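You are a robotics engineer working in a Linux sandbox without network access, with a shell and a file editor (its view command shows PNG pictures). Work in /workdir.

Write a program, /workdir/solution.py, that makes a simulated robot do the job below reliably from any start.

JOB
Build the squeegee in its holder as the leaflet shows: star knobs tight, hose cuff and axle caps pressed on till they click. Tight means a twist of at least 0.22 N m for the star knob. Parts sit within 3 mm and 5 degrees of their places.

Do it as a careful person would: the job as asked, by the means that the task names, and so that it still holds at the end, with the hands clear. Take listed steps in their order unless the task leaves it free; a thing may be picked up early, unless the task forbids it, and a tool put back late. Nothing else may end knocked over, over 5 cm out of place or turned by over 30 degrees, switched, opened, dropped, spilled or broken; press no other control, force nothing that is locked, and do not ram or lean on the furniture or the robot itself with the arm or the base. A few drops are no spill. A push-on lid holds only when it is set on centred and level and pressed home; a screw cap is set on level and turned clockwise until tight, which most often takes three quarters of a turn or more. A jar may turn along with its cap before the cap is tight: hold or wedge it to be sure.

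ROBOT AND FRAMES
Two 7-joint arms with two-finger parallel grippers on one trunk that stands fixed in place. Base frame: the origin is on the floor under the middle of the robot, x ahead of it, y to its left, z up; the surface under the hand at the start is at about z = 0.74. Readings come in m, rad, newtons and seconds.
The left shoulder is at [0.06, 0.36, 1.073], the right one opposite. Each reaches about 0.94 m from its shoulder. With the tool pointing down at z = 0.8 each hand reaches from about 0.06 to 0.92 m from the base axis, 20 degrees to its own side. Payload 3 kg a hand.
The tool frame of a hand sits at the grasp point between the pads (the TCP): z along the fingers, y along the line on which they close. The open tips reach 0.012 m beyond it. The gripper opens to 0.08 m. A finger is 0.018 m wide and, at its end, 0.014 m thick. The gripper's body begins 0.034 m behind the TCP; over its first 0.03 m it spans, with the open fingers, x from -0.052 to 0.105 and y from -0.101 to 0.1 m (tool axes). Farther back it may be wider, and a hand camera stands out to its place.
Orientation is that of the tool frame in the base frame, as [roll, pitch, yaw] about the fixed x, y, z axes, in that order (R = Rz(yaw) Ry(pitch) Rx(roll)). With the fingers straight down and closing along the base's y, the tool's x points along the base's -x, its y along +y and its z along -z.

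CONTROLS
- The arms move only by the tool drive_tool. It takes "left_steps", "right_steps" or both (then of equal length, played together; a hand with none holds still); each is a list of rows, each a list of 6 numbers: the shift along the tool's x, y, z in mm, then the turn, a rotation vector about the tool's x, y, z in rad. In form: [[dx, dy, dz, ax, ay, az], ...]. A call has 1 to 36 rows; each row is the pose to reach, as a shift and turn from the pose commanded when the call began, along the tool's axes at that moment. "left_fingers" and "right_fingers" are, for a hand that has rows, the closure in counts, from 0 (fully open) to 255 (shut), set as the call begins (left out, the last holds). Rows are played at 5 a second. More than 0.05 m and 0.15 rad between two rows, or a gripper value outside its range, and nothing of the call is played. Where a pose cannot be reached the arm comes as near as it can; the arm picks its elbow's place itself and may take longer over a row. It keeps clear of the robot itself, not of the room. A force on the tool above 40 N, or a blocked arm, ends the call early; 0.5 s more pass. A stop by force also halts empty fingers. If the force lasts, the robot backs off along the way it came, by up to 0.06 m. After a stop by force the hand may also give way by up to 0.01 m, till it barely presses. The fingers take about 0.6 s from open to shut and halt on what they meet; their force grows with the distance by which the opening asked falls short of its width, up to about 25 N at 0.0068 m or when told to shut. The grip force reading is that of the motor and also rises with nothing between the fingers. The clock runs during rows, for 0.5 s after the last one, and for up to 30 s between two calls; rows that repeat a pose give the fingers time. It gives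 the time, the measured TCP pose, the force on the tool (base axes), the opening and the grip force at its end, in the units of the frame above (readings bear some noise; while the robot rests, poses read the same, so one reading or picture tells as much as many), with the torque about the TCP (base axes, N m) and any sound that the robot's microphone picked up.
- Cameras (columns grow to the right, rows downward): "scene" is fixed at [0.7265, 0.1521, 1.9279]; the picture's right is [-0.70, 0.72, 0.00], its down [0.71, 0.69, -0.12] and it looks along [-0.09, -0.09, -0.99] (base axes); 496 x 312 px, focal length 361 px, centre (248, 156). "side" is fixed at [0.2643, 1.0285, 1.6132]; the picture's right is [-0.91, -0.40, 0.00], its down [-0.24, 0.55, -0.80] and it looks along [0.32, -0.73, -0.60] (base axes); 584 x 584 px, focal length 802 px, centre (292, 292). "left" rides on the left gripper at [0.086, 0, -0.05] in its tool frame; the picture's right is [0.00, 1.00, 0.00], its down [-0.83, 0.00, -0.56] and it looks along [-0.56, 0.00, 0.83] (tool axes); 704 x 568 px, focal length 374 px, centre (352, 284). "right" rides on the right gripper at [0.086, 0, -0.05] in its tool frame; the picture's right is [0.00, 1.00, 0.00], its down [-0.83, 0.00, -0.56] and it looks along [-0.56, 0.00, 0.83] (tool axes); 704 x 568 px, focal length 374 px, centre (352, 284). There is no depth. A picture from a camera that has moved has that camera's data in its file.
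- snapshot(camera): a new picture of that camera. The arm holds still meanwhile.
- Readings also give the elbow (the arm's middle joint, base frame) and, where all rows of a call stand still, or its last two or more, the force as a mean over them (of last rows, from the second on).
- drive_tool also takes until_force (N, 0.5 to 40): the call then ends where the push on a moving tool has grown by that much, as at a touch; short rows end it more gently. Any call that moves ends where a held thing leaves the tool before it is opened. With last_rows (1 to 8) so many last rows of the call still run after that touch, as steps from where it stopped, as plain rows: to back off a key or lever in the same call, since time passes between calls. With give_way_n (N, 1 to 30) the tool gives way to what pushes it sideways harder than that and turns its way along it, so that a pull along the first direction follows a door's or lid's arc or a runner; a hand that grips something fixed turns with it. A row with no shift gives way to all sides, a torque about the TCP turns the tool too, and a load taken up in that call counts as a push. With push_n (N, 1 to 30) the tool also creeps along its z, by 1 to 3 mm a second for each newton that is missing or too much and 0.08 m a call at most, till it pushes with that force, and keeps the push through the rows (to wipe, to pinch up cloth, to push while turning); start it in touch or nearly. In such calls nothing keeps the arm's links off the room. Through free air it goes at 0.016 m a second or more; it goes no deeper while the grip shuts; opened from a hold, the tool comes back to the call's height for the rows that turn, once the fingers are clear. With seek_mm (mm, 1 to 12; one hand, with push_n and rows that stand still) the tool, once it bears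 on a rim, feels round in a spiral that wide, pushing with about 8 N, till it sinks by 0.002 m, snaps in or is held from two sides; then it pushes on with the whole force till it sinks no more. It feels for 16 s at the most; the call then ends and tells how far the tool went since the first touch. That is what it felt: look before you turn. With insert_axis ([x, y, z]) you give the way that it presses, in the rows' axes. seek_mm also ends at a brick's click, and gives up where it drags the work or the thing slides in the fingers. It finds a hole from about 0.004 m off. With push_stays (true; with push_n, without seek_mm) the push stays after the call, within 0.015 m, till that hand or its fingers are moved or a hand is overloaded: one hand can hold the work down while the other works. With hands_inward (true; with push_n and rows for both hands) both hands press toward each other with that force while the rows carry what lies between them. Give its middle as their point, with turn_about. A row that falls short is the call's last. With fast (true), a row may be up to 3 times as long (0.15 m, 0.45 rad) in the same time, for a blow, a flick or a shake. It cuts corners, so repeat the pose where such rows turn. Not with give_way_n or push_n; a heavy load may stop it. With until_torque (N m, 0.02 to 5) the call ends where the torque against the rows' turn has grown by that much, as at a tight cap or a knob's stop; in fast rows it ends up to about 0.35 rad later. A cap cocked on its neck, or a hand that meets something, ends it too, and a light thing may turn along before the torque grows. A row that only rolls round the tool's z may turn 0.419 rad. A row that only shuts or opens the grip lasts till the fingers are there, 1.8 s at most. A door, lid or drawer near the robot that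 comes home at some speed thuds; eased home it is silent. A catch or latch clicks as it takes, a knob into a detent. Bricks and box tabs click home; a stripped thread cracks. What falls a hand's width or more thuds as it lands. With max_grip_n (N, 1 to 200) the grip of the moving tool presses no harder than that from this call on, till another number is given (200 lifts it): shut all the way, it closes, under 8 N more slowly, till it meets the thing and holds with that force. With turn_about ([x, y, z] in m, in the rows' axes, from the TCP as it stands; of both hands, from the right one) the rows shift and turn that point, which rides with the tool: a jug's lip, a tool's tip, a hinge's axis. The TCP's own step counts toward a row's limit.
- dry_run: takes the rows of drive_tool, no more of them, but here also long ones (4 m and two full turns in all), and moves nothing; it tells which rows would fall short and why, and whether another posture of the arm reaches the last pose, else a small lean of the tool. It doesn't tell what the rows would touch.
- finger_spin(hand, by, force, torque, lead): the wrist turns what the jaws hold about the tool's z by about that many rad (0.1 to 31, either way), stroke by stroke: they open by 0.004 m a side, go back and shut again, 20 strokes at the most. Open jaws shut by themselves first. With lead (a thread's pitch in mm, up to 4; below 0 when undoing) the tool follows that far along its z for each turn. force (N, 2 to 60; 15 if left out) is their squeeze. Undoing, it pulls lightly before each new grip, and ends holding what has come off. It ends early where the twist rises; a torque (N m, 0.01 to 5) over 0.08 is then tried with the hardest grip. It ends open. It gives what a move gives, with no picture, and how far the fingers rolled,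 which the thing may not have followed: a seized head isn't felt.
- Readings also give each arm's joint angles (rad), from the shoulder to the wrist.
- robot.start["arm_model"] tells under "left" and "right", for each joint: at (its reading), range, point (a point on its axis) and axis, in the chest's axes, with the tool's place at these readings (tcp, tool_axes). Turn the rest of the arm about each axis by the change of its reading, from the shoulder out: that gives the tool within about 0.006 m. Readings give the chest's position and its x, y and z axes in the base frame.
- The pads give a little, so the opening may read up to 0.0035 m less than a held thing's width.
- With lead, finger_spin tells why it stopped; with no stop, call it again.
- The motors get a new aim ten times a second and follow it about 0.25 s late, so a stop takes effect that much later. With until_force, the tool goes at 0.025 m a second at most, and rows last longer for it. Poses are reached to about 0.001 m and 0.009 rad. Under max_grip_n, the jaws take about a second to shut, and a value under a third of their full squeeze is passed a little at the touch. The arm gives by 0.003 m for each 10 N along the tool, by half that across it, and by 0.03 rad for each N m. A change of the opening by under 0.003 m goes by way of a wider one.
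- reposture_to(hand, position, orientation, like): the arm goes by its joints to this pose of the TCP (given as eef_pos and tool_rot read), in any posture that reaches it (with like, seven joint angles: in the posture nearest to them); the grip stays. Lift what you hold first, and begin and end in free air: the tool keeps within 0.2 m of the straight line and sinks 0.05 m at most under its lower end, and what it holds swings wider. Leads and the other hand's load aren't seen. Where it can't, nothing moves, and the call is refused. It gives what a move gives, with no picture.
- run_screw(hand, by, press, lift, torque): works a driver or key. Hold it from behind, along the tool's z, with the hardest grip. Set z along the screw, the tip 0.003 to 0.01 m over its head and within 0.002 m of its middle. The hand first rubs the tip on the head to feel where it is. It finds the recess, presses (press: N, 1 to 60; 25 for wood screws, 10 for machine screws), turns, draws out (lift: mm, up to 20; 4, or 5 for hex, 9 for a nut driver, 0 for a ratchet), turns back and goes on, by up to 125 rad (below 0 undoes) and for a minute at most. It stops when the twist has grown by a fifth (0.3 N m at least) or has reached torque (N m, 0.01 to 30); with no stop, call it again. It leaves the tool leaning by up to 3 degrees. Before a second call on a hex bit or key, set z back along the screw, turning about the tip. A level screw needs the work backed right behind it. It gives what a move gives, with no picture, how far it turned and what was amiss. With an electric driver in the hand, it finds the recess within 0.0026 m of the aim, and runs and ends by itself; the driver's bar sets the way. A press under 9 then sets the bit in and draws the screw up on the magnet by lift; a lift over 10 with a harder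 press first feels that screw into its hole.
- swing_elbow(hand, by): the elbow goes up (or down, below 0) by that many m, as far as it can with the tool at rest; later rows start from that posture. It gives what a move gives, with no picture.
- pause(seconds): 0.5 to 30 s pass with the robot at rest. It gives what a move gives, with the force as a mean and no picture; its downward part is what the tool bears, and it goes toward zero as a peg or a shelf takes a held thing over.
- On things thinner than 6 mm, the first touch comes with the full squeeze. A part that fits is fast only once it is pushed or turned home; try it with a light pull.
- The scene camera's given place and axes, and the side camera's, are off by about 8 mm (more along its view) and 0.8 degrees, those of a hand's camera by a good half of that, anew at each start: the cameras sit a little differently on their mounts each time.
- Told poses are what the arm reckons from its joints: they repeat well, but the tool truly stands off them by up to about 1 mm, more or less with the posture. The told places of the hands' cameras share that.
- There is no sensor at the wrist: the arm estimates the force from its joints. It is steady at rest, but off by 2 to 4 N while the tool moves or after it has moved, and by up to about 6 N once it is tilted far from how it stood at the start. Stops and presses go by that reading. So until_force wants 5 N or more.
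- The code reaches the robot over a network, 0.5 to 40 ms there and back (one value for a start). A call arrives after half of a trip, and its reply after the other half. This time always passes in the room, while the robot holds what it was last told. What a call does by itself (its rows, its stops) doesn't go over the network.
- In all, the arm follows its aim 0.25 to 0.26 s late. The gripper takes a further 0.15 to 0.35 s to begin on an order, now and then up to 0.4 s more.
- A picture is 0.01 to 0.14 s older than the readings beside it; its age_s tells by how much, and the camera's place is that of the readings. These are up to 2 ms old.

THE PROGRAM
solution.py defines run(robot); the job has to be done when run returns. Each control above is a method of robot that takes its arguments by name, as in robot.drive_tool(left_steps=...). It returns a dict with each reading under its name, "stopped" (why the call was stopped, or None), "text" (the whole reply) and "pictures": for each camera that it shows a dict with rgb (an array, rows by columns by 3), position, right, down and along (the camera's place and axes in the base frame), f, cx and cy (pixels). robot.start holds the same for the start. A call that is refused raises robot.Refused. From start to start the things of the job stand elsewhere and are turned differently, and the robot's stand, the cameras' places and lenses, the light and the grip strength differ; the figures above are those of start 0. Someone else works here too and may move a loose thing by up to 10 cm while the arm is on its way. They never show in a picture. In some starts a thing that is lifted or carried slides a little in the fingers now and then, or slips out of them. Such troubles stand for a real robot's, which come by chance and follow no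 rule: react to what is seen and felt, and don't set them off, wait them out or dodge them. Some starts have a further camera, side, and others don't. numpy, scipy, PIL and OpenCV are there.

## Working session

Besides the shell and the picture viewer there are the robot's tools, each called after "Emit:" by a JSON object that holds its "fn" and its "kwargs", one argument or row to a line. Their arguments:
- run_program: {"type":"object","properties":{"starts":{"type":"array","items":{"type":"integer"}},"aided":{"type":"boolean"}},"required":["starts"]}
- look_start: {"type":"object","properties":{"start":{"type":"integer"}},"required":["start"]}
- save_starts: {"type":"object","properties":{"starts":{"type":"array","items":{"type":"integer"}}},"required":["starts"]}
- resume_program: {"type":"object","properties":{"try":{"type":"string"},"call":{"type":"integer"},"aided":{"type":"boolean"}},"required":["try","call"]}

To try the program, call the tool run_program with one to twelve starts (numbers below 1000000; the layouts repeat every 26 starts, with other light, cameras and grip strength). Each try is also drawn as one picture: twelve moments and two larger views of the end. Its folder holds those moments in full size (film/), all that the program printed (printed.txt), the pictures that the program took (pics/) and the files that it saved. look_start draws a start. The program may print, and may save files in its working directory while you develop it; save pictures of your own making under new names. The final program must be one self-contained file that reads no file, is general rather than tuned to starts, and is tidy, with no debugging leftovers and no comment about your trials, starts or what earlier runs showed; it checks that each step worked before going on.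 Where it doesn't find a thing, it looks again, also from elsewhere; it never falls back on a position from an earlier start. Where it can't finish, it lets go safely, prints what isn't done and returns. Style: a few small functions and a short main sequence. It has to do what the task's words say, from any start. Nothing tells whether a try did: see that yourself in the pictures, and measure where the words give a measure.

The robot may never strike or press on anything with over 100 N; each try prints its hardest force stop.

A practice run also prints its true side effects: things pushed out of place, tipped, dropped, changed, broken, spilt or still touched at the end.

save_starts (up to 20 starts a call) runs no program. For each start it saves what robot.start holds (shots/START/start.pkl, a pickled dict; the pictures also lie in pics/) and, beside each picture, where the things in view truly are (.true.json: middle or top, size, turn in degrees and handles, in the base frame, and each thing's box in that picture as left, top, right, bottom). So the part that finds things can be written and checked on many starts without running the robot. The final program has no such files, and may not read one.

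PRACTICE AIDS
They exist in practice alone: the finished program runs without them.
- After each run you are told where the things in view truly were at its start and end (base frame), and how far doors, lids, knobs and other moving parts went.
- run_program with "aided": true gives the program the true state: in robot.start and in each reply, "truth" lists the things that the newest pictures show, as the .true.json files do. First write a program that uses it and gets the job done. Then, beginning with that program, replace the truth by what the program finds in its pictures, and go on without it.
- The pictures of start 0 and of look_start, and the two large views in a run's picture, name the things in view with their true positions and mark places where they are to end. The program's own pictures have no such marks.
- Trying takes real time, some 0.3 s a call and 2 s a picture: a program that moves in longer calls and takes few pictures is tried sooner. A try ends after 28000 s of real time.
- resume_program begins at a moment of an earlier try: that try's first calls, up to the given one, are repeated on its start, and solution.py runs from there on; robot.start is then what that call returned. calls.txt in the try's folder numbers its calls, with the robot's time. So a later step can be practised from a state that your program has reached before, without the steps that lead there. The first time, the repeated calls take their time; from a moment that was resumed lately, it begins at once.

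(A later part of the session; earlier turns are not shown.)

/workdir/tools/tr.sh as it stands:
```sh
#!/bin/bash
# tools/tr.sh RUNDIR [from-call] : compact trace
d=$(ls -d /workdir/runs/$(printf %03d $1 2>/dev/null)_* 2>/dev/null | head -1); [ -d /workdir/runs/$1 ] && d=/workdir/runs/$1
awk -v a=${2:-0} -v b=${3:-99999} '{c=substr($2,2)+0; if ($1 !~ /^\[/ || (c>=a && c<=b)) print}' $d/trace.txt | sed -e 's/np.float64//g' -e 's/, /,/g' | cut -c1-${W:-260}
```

```bash
cd /workdir && grep -h -o "heard:[^|]*" runs/025_*/trace.txt | sort | uniq -c; for s in 4 13 24 0; do grep "screw_down 13" runs/025_start$s/trace.txt | awk '{printf "%s", ($0 ~ /torque grew/) ? "T" : "."}'; echo; done; grep -H "PRINT" runs/025_*/trace.txt | cut -c1-200 | grep -v "real s\|built"; W=230 tools/tr.sh 025_start25 85 104
```

```text
      2 heard: thud
      4 heard: thud 
      1 heard: thud, thud, thud
      2 heard: thud, thud, thud, thud
..............................TTT...............................TT...............................TTT...............................TTTT
................................TT...............................TTT................................TTT...............................TT
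..............................TT..............................TTT..............................TTT
...............................TT...............................T..............................TTT...............................TT
runs/025_start10/trace.txt:[254 c136 v34 402] PRINT Setback the right hand was stopped: stopped in row 7 (right hand): the held thing left the tool; the commanded pose is now the measured one
runs/025_start10/trace.txt:[478 c259 v64 680] PRINT Not done: plain rubber strip, notched rubber strip, clamp cover, thick washer, thick washer, thick washer, thick washer, star knob, star knob, star 
runs/025_start13/trace.txt:[253 c124 v34 445] PRINT Setback: the thick washer has slid in the fingers.
runs/025_start13/trace.txt:[602 c290 v50 1452] PRINT Setback: a star knob is not where it was.
runs/025_start15/trace.txt:[126 c56 v19 236] PRINT Setback the right hand was stopped: stopped in row 2 (right hand): the force on the tool passed its limit at 40 N (the readings are from after the st
runs/025_start15/trace.txt:[225 c118 v31 367] PRINT Setback the right hand was stopped: out of reach
runs/025_start15/trace.txt:[348 c192 v44 520] PRINT Setback the right hand was stopped: stopped in row 9 (right hand): the force on the tool passed its limit at 40 N (the readings are from after the s
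runs/025_start15/trace.txt:[488 c258 v62 712] PRINT Not done: plain rubber strip, notched rubber strip, clamp cover, thick washer, thick washer, thick washer, thick washer, star knob, star knob, star 
runs/025_start21/trace.txt:[179 c94 v26 299] PRINT Setback the left hand was stopped: out of reach
runs/025_start21/trace.txt:[467 c263 v64 656] PRINT Not done: plain rubber strip, notched rubber strip, clamp cover, thick washer, thick washer, thick washer, thick washer, star knob, star knob, star 
runs/025_start24/trace.txt:[338 c175 v43 603] PRINT Setback: a star knob is not where it was.
runs/025_start25/trace.txt:[150 c68 v18 268] PRINT Setback: the squeegee body has slid in the fingers.
runs/025_start25/trace.txt:[199 c86 v21 358] PRINT Setback: the squeegee body has slid in the fingers.
runs/025_start25/trace.txt:[229 c101 v23 420] PRINT Setback: the squeegee body has slid in the fingers.
runs/025_start25/trace.txt:[258 c115 v24 466] PRINT Setback: the left hand was stopped: stopped in row 5 (left hand): the held thing left the tool; the commanded pose is now the measured one.
runs/025_start25/trace.txt:[273 c122 v26 488] PRINT Setback: the body was not seen clearly.
runs/025_start25/trace.txt:[276 c124 v27 493] PRINT Setback: the body was not seen clearly.
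runs/025_start25/trace.txt:[279 c126 v28 498] PRINT Setback: the body was not seen clearly.
runs/025_start25/trace.txt:[282 c128 v29 504] PRINT Setback: the body was not seen clearly.
runs/025_start25/trace.txt:[287 c129 v29 509] PRINT Not done: plain rubber strip, notched rubber strip, clamp cover, thick washer, thick washer, thick washer, thick washer, star knob, star knob, star 
runs/025_start3/trace.txt:[133 c58 v17 235] PRINT Setback: the squeegee body has slid in the fingers.
runs/025_start3/trace.txt:[166 c70 v18 288] PRINT Setback: the left hand was stopped: stopped in row 15 (left hand): the force on the tool passed its limit at 40 N (the readings are from after the sto
runs/025_start3/trace.txt:[176 c75 v19 311] PRINT Setback: the left hand was stopped: stopped in row 3 (left hand): the force on the tool passed its limit at 49 N (the readings are from after the stop
runs/025_start3/trace.txt:[186 c80 v20 331] PRINT Setback: the left hand was stopped: stopped in row 3 (left hand): the force on the tool passed its limit at 46 N (the readings are from after the stop
runs/025_start3/trace.txt:[192 c84 v21 340] PRINT Setback: the body was not seen clearly.
runs/025_start3/trace.txt:[195 c86 v22 346] PRINT Setback: the body was not seen clearly.
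runs/025_start3/trace.txt:[198 c88 v23 352] PRINT Setback: the body was not seen clearly.
runs/025_start3/trace.txt:[201 c90 v24 360] PRINT Setback: the body was not seen clearly.
runs/025_start3/trace.txt:[206 c91 v24 364] PRINT Not done: plain rubber strip, notched rubber strip, clamp cover, thick washer, thick washer, thick washer, thick washer, star knob, star knob, star kn
runs/025_start4/trace.txt:[109 c44 v17 219] PRINT Setback: the fingers struck the plain rubber strip.
runs/025_start4/trace.txt:[818 c363 v52 1991] PRINT Setback: the star knob has slid in the fingers.
runs/025_start5/trace.txt:[189 c97 v26 323] PRINT Setback the left hand was stopped: out of reach
runs/025_start5/trace.txt:[485 c259 v64 703] PRINT Not done: plain rubber strip, notched rubber strip, clamp cover, thick washer, thick washer, thick washer, thick washer, star knob, star knob, star k
runs/025_start8/trace.txt:[352 c161 v38 574] PRINT Setback: the right hand was stopped: stopped in row 9 (right hand): the held thing left the tool; the commanded pose is now the measured one.
[199 c85 v20 356] l move_body>go 16   p [0.7087,0.04,0.8372] miss [-0.4,-0.3,0.4,-0.1,-1.5,-10.5] F [0.7,-2.0,-8.6] T [-0.12,0.05,-0.23] w 0.0273 42.1 
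[199 c86 v21 358]   fit body sup 0.12 at [0.7059,0.0434,0.814] moved [-3.3,4.6,-0.5,163.6,27.9,21.2]
[199 c86 v21 358] HELD squeegee body 0.12 [-1.0,2.6,0.2,-18.1,-163.4,-30.9]
[199 c86 v21 358] PRINT Setback: the squeegee body has slid in the fingers.
[200 c87 v21 361] l put_back>feel 4  {'until_force': 30} p [0.7094,0.0408,0.8471] miss [0.3,0.5,0.3,-1.9,1.6,-9.7] F [0.6,-0.5,-10.5] T [-0.19,-0.01,-0.05] w 0.0271 42.1 
[204 c88 v21 368] l put_back>feel 15  {'until_force': 15} p [0.7099,0.0414,0.8998] miss [0.8,1.1,-0.2,1.2,3.2,-5.5] F [0.0,-0.2,-9.4] T [-0.02,0.15,0.01] w 0.0273 41.9 
[207 c89 v21 376] l travel>go 10   p [0.8045,0.0026,0.836] miss [0.1,0.2,0.1,2.2,-0.5,-5.2] F [0.2,0.5,-9.8] T [-0.23,0.32,-0.04] w 0.0271 42.5 
[209 c90 v21 384] l put_back>feel 8  {'until_force': 6} p [0.8043,0.0033,0.8212] miss [-0.1,0.9,4.8,0.2,3.4,-5.8] F [-0.5,-0.9,-8.1] T [-0.05,0.23,0.16] w 0.0273 42.3 stopped in row 8 (left hand): the force on the tool changed by 
[210 c91 v21 387] l put_back>feel 3  {'until_force': 6} p [0.8041,0.0028,0.8216] miss [-0.3,0.4,5.2,0.2,5.2,-6.6] F [0.5,0.0,-7.8] T [-0.13,0.21,0.17] w 0.0273 42.1 stopped in row 2 (left hand): the force on the tool changed by as
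[213 c92 v21 391] l let_go>grip 1 w>0.0353 {'max_grip_n': 200} p [0.8049,0.0025,0.8206] miss [0.8,-0.3,-1.0,-1.0,-6.6,4.8] F [-0.4,0.2,0.6] T [-0.13,-0.01,-0.04] w 0.0353 0.0 
[214 c93 v21 393] l let_go>go 4   p [0.8043,0.0031,0.8708] miss [0.2,0.3,-0.8,-1.0,-6.6,4.8] F [-0.7,1.1,-0.3] T [-0.28,0.0,0.07] w 0.0353 0.1 
[214 c93 v21 396] PLAN star knob out [ 0.8604 -0.0861] inf
[220 c94 v21 401] l travel>go 7 w>0.0440  p [0.8045,0.0001,0.8542] miss [-0.0,-0.3,-0.6,-1.0,-1.5,5.3] F [0.1,0.4,-0.3] T [0.0,-0.02,0.16] w 0.0441 0.0 
[220 c95 v22 402]   fit body sup 0.07 at [0.8046,0.0014,0.7931] moved [-0.0,2.2,1.0,0.6,0.0,5.4]
[221 c96 v22 403] l trim>go 3   p [0.8049,0.0025,0.8446] miss [0.4,-0.1,-1.2,1.4,-5.2,6.5] F [-0.4,0.3,0.2] T [-0.08,-0.04,0.13] w 0.0441 0.0 
[222 c97 v22 404] l move_body>trim 2   p [0.8047,0.0023,0.8468] miss [0.2,-0.3,1.0,-3.6,1.4,-3.3] F [-0.5,0.9,-0.3] T [-0.12,-0.04,0.06] w 0.0441 0.1 
[224 c98 v22 406] l move_body>feel 9  {'until_force': 6} p [0.8044,0.0026,0.8161] miss [-0.1,0.0,0.3,-5.6,1.4,-3.3] F [0.1,0.3,0.4] T [-0.07,0.0,0.09] w 0.0441 0.1 
[226 c99 v22 409] l take>grip 1 w>0.0000 {'max_grip_n': 200} p [0.8044,0.0027,0.8163] miss [-0.1,0.1,0.5,-5.6,3.3,-4.1] F [-0.2,0.3,0.7] T [-0.06,0.03,0.02] w 0.0273 42.2 
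[229 c100 v22 418] l move_body>go 16   p [0.7091,0.0391,0.8377] miss [-0.0,-1.2,0.9,2.0,-0.5,-10.9] F [-0.5,-2.1,-9.2] T [-0.27,-0.12,-0.23] w 0.0273 42.4 
[229 c101 v23 420]   fit body sup 0.08 at [0.7083,0.0443,0.8146] moved [-1.4,6.3,0.1,183.3,11.6,-4.6]
[229 c101 v23 420] HELD squeegee body 0.08 [-1.9,1.2,-0.7,-12.9,-183.2,-1.2]
[229 c101 v23 420] PRINT Setback: the squeegee body has slid in the fingers.
[231 c102 v23 422] l put_back>feel 4  {'until_force': 30} p [0.7092,0.04,0.8472] miss [0.1,0.9,-0.5,2.3,3.5,7.5] F [-0.2,-0.4,-11.1] T [-0.22,0.03,-0.13] w 0.0273 41.8 
[234 c103 v23 427] l put_back>feel 15  {'until_force': 15} p [0.7093,0.0405,0.8998] miss [0.2,1.4,-0.2,-6.9,1.3,11.7] F [0.1,-0.6,-10.2] T [-0.22,0.11,0.09] w 0.0273 41.6 
[238 c104 v23 434] l travel>go 10   p [0.8054,0.0043,0.8358] miss [0.9,1.7,-0.0,-3.6,0.3,10.1] F [-0.1,-0.6,-9.8] T [0.01,-0.02,0.08] w 0.0273 42.1 
```

View /workdir/runs/025_start25/film.png

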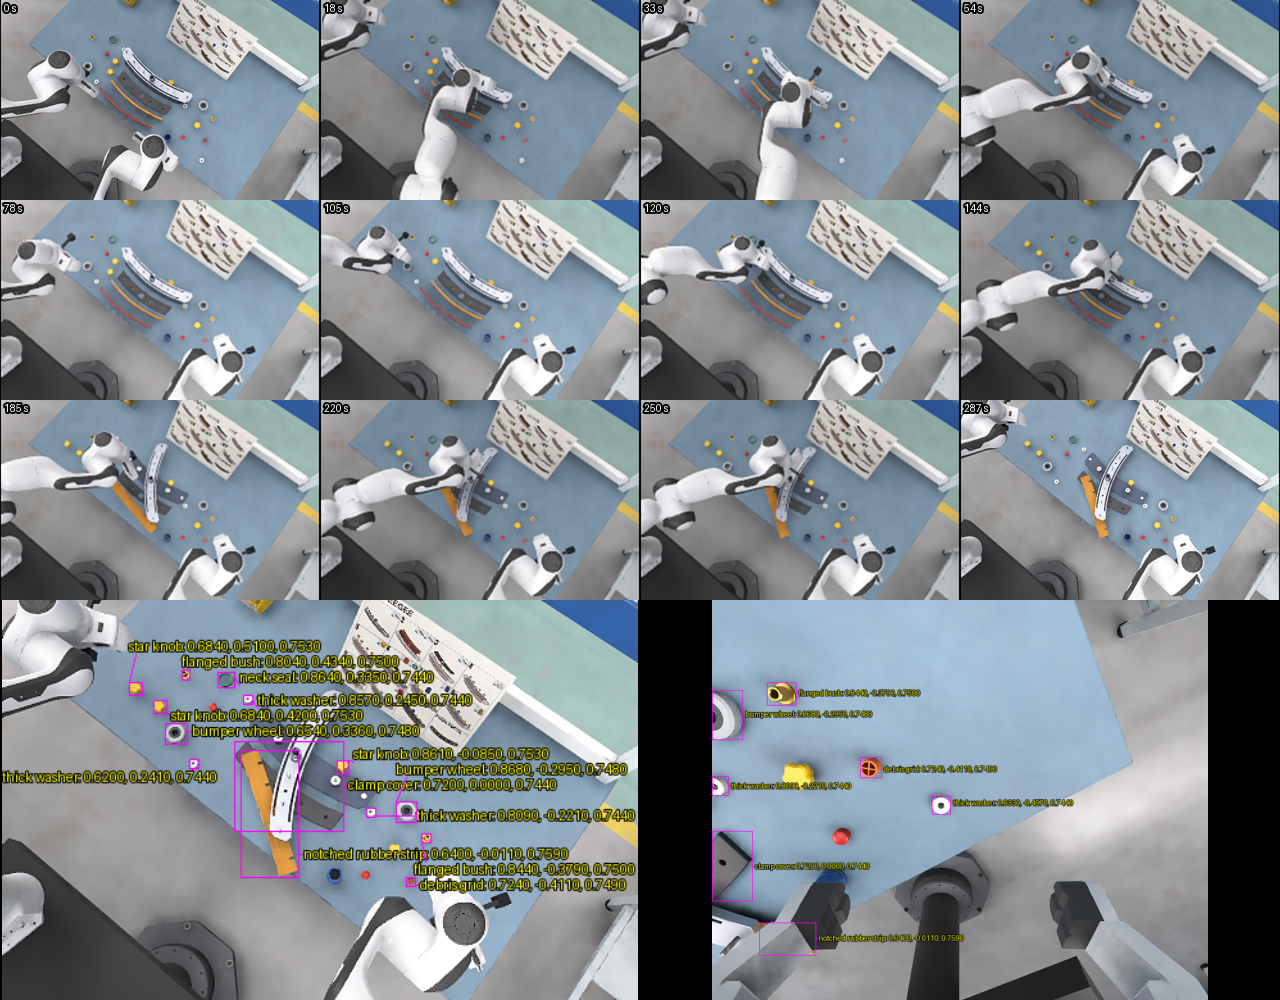

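```bash
cd /workdir && cat tools/pics.py | head -40; grep -n "fit body\|move_body\|put_back\|travel>go" runs/025_start25/trace.txt | sed -n 20,44p | cut -c1-200; ls runs/025_start25/pics | sed -n 18,32p
```

```text
"""tools/pics.py RUN cols zoom size start:view ... -> crops round the last fitted part"""
import sys; sys.path.insert(0,'/workdir/tools')
from off import *
run,cols,zoom,sz=int(sys.argv[1]),int(sys.argv[2]),float(sys.argv[3]),int(sys.argv[4]); ims=[]; logs={}
for a in sys.argv[5:]:
    s,i,*which=a.split(':'); i=int(i)
    if s not in logs: logs[s]=load(f'/workdir/runs/{run:03d}_start{s}')
    e=logs[s][i]; v=view_of(e); fits=[(n,p) for n,_,p,_ in e['fits'] if n!='body']
    if which: fits=[f for f in fits if which[0] in f[0]]
    if e['tag']=='look_at_bench' and not which: fits=[]
    fits=fits[-1:] if which else list({n:(n,p) for n,p in fits}.values())
    c=v.project(apply(fits[0][1],[0,0,KINDS[fits[0][0]].height/2])) if fits and zoom>.75 else (352,284 if zoom<=.75 else 400)
    im=draw(v,fits,zoom,(*c,sz)); cv2.putText(im,f"{s}:{i} {e['tag']}",(4,16),0,0.5,(255,0,255),2); ims.append(im)
tile(ims,cols)
61:[150 c67 v17 266] l move_body>go 16   p [0.7095, 0.0409, 0.8376] miss [0.4, 0.6, 0.8, 2.1, 1.3, -1.7] F [0.3, -0.1, -10.0] T [-0.12, 0.08, 0.11] w 0.0309 41.5 heard: thud, thud, thud, thud
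62:[150 c68 v18 268]   fit body sup 0.17 at [0.7065, 0.0428, 0.8131] moved [-2.7, 3.1, -1.3, 125.1, 23.9, 20.1]
65:[151 c69 v18 271] l put_back>feel 4  {'until_force': 30} p [0.7098, 0.0404, 0.847] miss [0.3, -0.5, -0.6, -0.0, 0.0, 2.0] F [-0.2, 0.0, -10.7] T [-0.12, 0.15, 0.19] w 0.0309 42.0 
66:[154 c70 v18 279] l put_back>feel 15  {'until_force': 15} p [0.7089, 0.0406, 0.8991] miss [-0.6, -0.3, -0.9, 0.0, 0.0, 0.0] F [-0.1, 0.0, -9.9] T [-0.1, 0.1, 0.02] w 0.0309 42.1 
67:[157 c71 v18 285] l travel>go 10   p [0.8045, 0.0014, 0.8353] miss [-0.3, -0.3, -0.2, -1.7, -0.9, 7.1] F [-0.6, 0.2, -10.2] T [-0.03, 0.15, 0.18] w 0.0309 41.7 
68:[159 c72 v18 290] l put_back>feel 8  {'until_force': 6} p [0.8043, 0.0021, 0.8159] miss [-0.5, 0.4, -0.1, -1.7, 3.0, 3.5] F [0.5, 0.3, -9.8] T [-0.13, 0.27, 0.09] w 0.0309 42.6 
71:[168 c75 v18 301] l travel>go 24 w>0.0800  p [0.7488, 0.134, 0.9365] miss [0.1, -0.5, 0.5, 2.5, -4.1, -5.9] F [-0.3, 1.7, 0.4] T [-0.06, -0.09, 0.02] w 0.0796 0.0 
72:[172 c76 v18 306] l travel>go 19   p [0.7085, 0.2298, 0.9407] miss [0.4, -1.0, 0.3, 1.5, 0.0, 3.6] F [0.8, 0.7, -0.6] T [-0.12, -0.01, -0.1] w 0.0796 0.0 
74:[185 c78 v19 332] l travel>go 23 w>0.0440  p [0.7634, 0.0971, 0.935] miss [-0.7, 0.1, 0.5, 0.7, 4.4, -4.3] F [0.8, 0.8, 0.2] T [-0.11, 0.13, 0.03] w 0.0437 0.1 
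75:[189 c79 v19 337] l travel>go 20   p [0.8033, 0.0007, 0.8551] miss [-1.2, 0.3, 0.3, -1.0, -1.5, 0.3] F [0.2, -0.5, -0.1] T [-0.1, 0.06, 0.02] w 0.0437 0.0 
76:[189 c80 v20 339]   fit body sup 0.08 at [0.8044, 0.0013, 0.7931] moved [-0.2, 2.0, 1.0, -0.2, -0.0, 7.1]
78:[191 c82 v20 341] l move_body>trim 2   p [0.8039, 0.0021, 0.846] miss [-0.2, -0.1, 0.1, 4.3, 3.8, -6.3] F [0.3, 0.4, 0.5] T [-0.15, 0.02, 0.03] w 0.0437 0.1 
79:[194 c83 v20 343] l move_body>feel 9  {'until_force': 6} p [0.8044, 0.003, 0.8157] miss [0.0, 0.6, -0.2, 5.2, 5.2, 0.4] F [0.9, -0.1, -1.0] T [-0.19, 0.06, 0.06] w 0.0437 0.1 
81:[199 c85 v20 356] l move_body>go 16   p [0.7087, 0.04, 0.8372] miss [-0.4, -0.3, 0.4, -0.1, -1.5, -10.5] F [0.7, -2.0, -8.6] T [-0.12, 0.05, -0.23] w 0.0273 42.1 
82:[199 c86 v21 358]   fit body sup 0.12 at [0.7059, 0.0434, 0.814] moved [-3.3, 4.6, -0.5, 163.6, 27.9, 21.2]
85:[200 c87 v21 361] l put_back>feel 4  {'until_force': 30} p [0.7094, 0.0408, 0.8471] miss [0.3, 0.5, 0.3, -1.9, 1.6, -9.7] F [0.6, -0.5, -10.5] T [-0.19, -0.01, -0.05] w 0.0271 42.1 
86:[204 c88 v21 368] l put_back>feel 15  {'until_force': 15} p [0.7099, 0.0414, 0.8998] miss [0.8, 1.1, -0.2, 1.2, 3.2, -5.5] F [0.0, -0.2, -9.4] T [-0.02, 0.15, 0.01] w 0.0273 41.9 
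87:[207 c89 v21 376] l travel>go 10   p [0.8045, 0.0026, 0.836] miss [0.1, 0.2, 0.1, 2.2, -0.5, -5.2] F [0.2, 0.5, -9.8] T [-0.23, 0.32, -0.04] w 0.0271 42.5 
88:[209 c90 v21 384] l put_back>feel 8  {'until_force': 6} p [0.8043, 0.0033, 0.8212] miss [-0.1, 0.9, 4.8, 0.2, 3.4, -5.8] F [-0.5, -0.9, -8.1] T [-0.05, 0.23, 0.16] w 0.0273 42.3 stopped in row 8 (l
89:[210 c91 v21 387] l put_back>feel 3  {'until_force': 6} p [0.8041, 0.0028, 0.8216] miss [-0.3, 0.4, 5.2, 0.2, 5.2, -6.6] F [0.5, 0.0, -7.8] T [-0.13, 0.21, 0.17] w 0.0273 42.1 stopped in row 2 (lef
93:[220 c94 v21 401] l travel>go 7 w>0.0440  p [0.8045, 0.0001, 0.8542] miss [-0.0, -0.3, -0.6, -1.0, -1.5, 5.3] F [0.1, 0.4, -0.3] T [0.0, -0.02, 0.16] w 0.0441 0.0 
94:[220 c95 v22 402]   fit body sup 0.07 at [0.8046, 0.0014, 0.7931] moved [-0.0, 2.2, 1.0, 0.6, 0.0, 5.4]
96:[222 c97 v22 404] l move_body>trim 2   p [0.8047, 0.0023, 0.8468] miss [0.2, -0.3, 1.0, -3.6, 1.4, -3.3] F [-0.5, 0.9, -0.3] T [-0.12, -0.04, 0.06] w 0.0441 0.1 
97:[224 c98 v22 406] l move_body>feel 9  {'until_force': 6} p [0.8044, 0.0026, 0.8161] miss [-0.1, 0.0, 0.3, -5.6, 1.4, -3.3] F [0.1, 0.3, 0.4] T [-0.07, 0.0, 0.09] w 0.0441 0.1 
99:[229 c100 v22 418] l move_body>go 16   p [0.7091, 0.0391, 0.8377] miss [-0.0, -1.2, 0.9, 2.0, -0.5, -10.9] F [-0.5, -2.1, -9.2] T [-0.27, -0.12, -0.23] w 0.0273 42.4 
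018_right.png
020_right.json
020_right.png
023_right.json
023_right.png
027_left.json
027_left.png
031_left.json
031_left.png
034_left.json
034_left.png
036_left.json
036_left.png
039_left.json
039_left.png
```

```bash
cd /workdir && cat tools/plans.py tools/map.py; ls dev/layout_*; grep -h "PLAN\|GRASP\|LOOSE" runs/025_start{3,8,14}/trace.txt | cut -c1-420 | head -40
```

```text
"""plans every round part of every layout offline"""
import sys,time; sys.path.insert(0,'/workdir/tools')
from surv import *
def job_of(L):
    job=Job.__new__(Job); job.built=[]; job.tried=[]; job.body=np.eye(4); f=f'/workdir/dev/layout_{L}.pkl'
    if os.path.exists(f):
        bodies,loose,job.leaflet=pickle.load(open(f,'rb')); job.loose=[Part(KINDS[n],p,s) for n,p,s in loose]
    else:
        T=truth(L); c=[t for t in T if t['name']=='clamp cover'][0]['centre']
        bodies=[shift(.8546 if c[0]>.75 else .8046,round(c[1]/.05)*.05,TABLE+PLATE)]*2; job.leaflet=[]
        job.loose=[Part(KINDS[t['name']],shift(*t['centre'][:2],TABLE)@turn(z=np.radians(t.get('yaw') or 0))) for t in T if KINDS[t['name']] in ROUND]
    job.loose=[p for p in job.loose if p.kind in ROUND]+[Part(KINDS[t['name']],shift(*t['centre'][:2],TABLE)@turn(z=np.radians(t['yaw']+90))@shift(-.0122)) for t in truth(L) if KINDS[t['name']] in ARCS]
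    job.hands=[H(n,b) for n,b in zip(('left','right'),bodies)]
    return job
def name(job,part):
    rel=np.round((inv(job.hands[0].body)@part.pose)[:2,3]*1000).astype(int); rel[0]-=sag(rel[1]/1000)*1000 if abs(rel[1])<300 else 0
    return f"{part.kind.name.split()[-1]}{rel.tolist()}"
def tell(job,part,p):
    if p.cost==np.inf: return name(job,part)+' inf'
    aside=(inv(p.pick.pose)@part.pose)[1,3]*1000
    return f"{name(job,part)} {p.cost:.1f} l{np.arccos(-p.hold[2,2]):.2f} o{(p.pick.opening-part.kind.grip_width)*1000:.0f} s{p.pick.slide} a{aside:.0f} pk{p.pick.cost:.1f} put{p.put.cost:.1f}"
OUT=[]
def fake_set_out(job,part,plan=None):
    plan=plan or plan_carry(job,job.hands,part); OUT.append('SO '+tell(job,part,plan) if plan.cost>1 else 'so')
    if plan.cost==np.inf: job.loose.remove(part); return
    part.pose=plan.put.pose@inv(plan.hold)
G=make_room.__globals__; G['set_out']=fake_set_out
G['find_arc']=lambda job,hand,kind:[p for p in job.loose if p.kind is kind][0]
Job.use=lambda s,h:h
G['find_round']=lambda job,kinds:[p for p in job.loose if p.kind in kinds]
def fake_move(job,hand,goal):
    g=neck_grip(job,hand,goal); OUT.append(f'BODY y{abs(g[1,1]):.2f} l{np.arcsin(g[2,0]):.1f} to {mm(inv(hand.body)@goal)[:2]}'); job.body=inv(hand.body)@goal
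G['move_body']=fake_move
if __name__=='__main__':
  for L in map(int,sys.argv[1:]):
    job=job_of(L); t0=time.time(); OUT.clear(); clear_body(job); is_home(job.body) or fake_move(job,job.beside_body(),job.hands[0].body); job.body=np.eye(4); job.loose=[p for p in job.loose if p.kind in ROUND]; OUT.append(f'[{time.time()-t0:.0f}s]')
    for step,kind,seat in STEPS:
        if kind in ROUND and any(p.kind is kind for p in job.loose):
            try: part,plan=choose(job,kind,seat)
            except Exception as e: OUT.append(f'{kind.name} {type(e).__name__}'); job.built.append(Part(kind,seat)); continue
            if plan.cost>1.5: OUT.append(tell(job,part,plan))
            if part in job.loose: job.loose.remove(part)
        job.built.append(Part(kind,seat))
    print(L,f'{time.time()-t0:.0f}s',' | '.join(OUT),flush=True)
"""plan views round hard parts: map.py L:kind:x:y ..."""
import sys; sys.path.insert(0,'/workdir/tools')
from d1 import *
COL={WASHER:(200,200,200),KNOB:(230,200,40),GRID:(240,120,0),SEAL:(0,170,80),CUFF:(30,90,220),BUSH:(120,100,40),WHEEL:(255,255,255),CAP:(220,30,30)}
ims=[]
for a in sys.argv[1:]:
    L,kn,x,y=a.split(':'); job=job_of(int(L)); kind=[k for k in ROUND if kn in k.name][0]; p=near(job,kind,(int(x),int(y))); c=p.pose[:2,3]; S=1400; N=330
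    im=np.full((N,N,3),(135,163,188),np.uint8)
    px=lambda P:np.round(np.c_[N/2-(P[:,1]-c[1])*S,N/2-(P[:,0]-c[0])*S]).astype(np.int32)
    for pc in job.leaflet: cv2.fillConvexPoly(im,cv2.convexHull(px(pc)),(255,220,255))
    b=job.hands[0].body
    for pc in slab(0.186, 38.6, 0.1985, 27, -52, -46): cv2.fillConvexPoly(im,cv2.convexHull(px(apply(b,pc))),(60,60,60))
    for q in job.loose:
        cv2.circle(im,tuple(px(q.pose[None,:3,3])[0].tolist()),int(q.kind.radius*S),COL[q.kind],-1)
    m=np.zeros((N,N),np.uint8)
    for pc in slab(0.21, 30.5, 0.223, 17, -16, 0): cv2.fillConvexPoly(m,cv2.convexHull(px(apply(b,pc))),1)
    cv2.drawContours(im,cv2.findContours(m,0,1)[0],-1,(0,0,0),1)
    for pc in POST_PIECES: cv2.fillConvexPoly(im,cv2.convexHull(px(apply(b,pc))),(0,0,0))
    ds=[]
    for h in job.hands:
        d=h.shoulder[:2]-c; ds.append(np.hypot(*d))
        if ds[-1]<.9: cv2.line(im,(N//2,N//2),tuple(px((c+d/ds[-1]*.06)[None])[0].tolist()),(255,0,255),1)
    cv2.putText(im,f"L{L} {kn} d={min(ds):.3f}",(4,16),0,0.5,(0,0,0),2); im[-1]=0; im[:,-1]=0; ims.append(im)
tile(ims,4)
dev/layout_0.pkl
dev/layout_1.pkl
dev/layout_10.pkl
dev/layout_11.pkl
dev/layout_12.pkl
dev/layout_13.pkl
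dev/layout_14.pkl
dev/layout_15.pkl
dev/layout_16.pkl
dev/layout_17.pkl
dev/layout_18.pkl
dev/layout_19.pkl
dev/layout_2.pkl
dev/layout_20.pkl
dev/layout_21.pkl
dev/layout_22.pkl
dev/layout_24.pkl
dev/layout_25.pkl
dev/layout_3.pkl
dev/layout_4.pkl
dev/layout_6.pkl
dev/layout_7.pkl
dev/layout_8.pkl
dev/layout_9.pkl
[84 c35 v14 160] LOOSE 20 [('washer', 564, 23, 0.54), ('bush', 917, -151, 0.82), ('grid', 675, -272, 0.88), ('wheel', 738, -157, 0.88), ('cap', 612, -357, 0.81), ('knob', 707, -411, 0.72), ('cuff', 814, -310, 0.69), ('washer', 564, 209, 0.55), ('cap', 868, 310, 0.78), ('wheel', 636, 475, 0.84), ('seal', 755, 495, 0.8), ('knob', 835, 427, 0.63), ('washer', 728, 345, 0.83), ('washer', 616, -224, 0.81), ('knob', 618, 34
[84 c35 v14 164] PLAN axle cap out [0.8681 0.3102] inf
[84 c35 v14 164] PLAN bumper wheel out [ 0.7381 -0.1567] 0.1 right lean 0.10 put 0.0 0 0
[101 c40 v15 186] PLAN bumper wheel out [ 0.7369 -0.1565] 0.1 right lean 0.10 put 0.0 0 0
[107 c43 v15 193] GRASP bumper wheel cost 0.00 play 16 slide 0
[152 c68 v18 274] PLAN axle cap out [0.8681 0.3102] inf
[168 c72 v18 300] PLAN axle cap out [0.8681 0.3102] inf
[178 c77 v19 322] PLAN axle cap out [0.8681 0.3102] inf
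[84 c36 v14 178] LOOSE 19 [('knob', 835, -461, 0.73), ('bush', 914, -354, 0.68), ('washer', 828, -525, 1.0), ('cuff', 649, -491, 0.92), ('knob', 689, -372, 0.78), ('cap', 893, -227, 0.85), ('wheel', 847, 341, 0.84), ('seal', 911, 141, 0.74), ('cap', 657, 272, 1.0), ('washer', 832, 162, 0.75), ('knob', 740, 256, 0.75), ('washer', 591, -363, 0.93), ('grid', 735, -275, 0.82), ('knob', 664, 197, 0.76), ('washer', 756, 20
[84 c36 v14 183] PLAN neck seal out [0.9114 0.1407] inf
[102 c42 v17 226] PLAN debris grid out [ 0.7354 -0.2753] 0.11 right lean 0.10 put 0.0 0 0
[111 c45 v18 239] PLAN debris grid out [ 0.7341 -0.2734] 0.11 right lean 0.10 put 0.0 0 0
[116 c47 v18 244] GRASP debris grid cost 0.01 play 16 slide 0
[154 c67 v21 306] PLAN neck seal out [0.9114 0.1407] 0.6 left lean 0.60 put 0.0 0 0
[167 c72 v22 320] PLAN neck seal out [0.9106 0.142 ] 0.6 left lean 0.60 put 0.0 0 0
[172 c75 v22 326] GRASP neck seal cost 0.00 play 16 slide 0
[184 c81 v22 342] PLAN axle cap out [ 0.893  -0.2266] 0.3 right lean 0.30 put 0.0 0 0
[184 c81 v22 343] PLAN axle cap out [ 0.893  -0.2266] 0.3 right lean 0.30 put 0.0 0 0
[196 c86 v23 355] PLAN axle cap out [ 0.892  -0.2263] 0.3 right lean 0.30 put 0.0 0 0
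[201 c89 v23 360] GRASP axle cap cost 0.00 play 16 slide 0
[82 c35 v14 170] LOOSE 20 [('cap', 841, -163, 0.95), ('wheel', 875, -282, 0.75), ('bush', 728, -304, 0.89), ('washer', 674, -354, 0.79), ('washer', 720, -421, 0.74), ('knob', 789, -283, 0.73), ('grid', 603, -356, 0.58), ('washer', 883, 315, 0.85), ('seal', 760, 567, 0.79), ('wheel', 671, 317, 0.91), ('cap', 687, 506, 0.81), ('knob', 731, 423, 0.78), ('knob', 750, 354, 0.72), ('washer', 764, 273, 0.86), ('bush', 814, 
[82 c35 v14 177] PLAN axle cap out [ 0.841  -0.1626] 2.43 right lean 0.90 put 0.0 0 0
[82 c35 v14 183] PLAN axle cap out [ 0.841  -0.1626] 2.44 right lean 0.90 put 0.1 0 0
[113 c44 v16 224] PLAN axle cap out [ 0.8408 -0.1626] 2.44 right lean 0.90 put 0.1 0 0
[119 c47 v16 232] GRASP axle cap cost 1.48 play 14 slide 0.04
```

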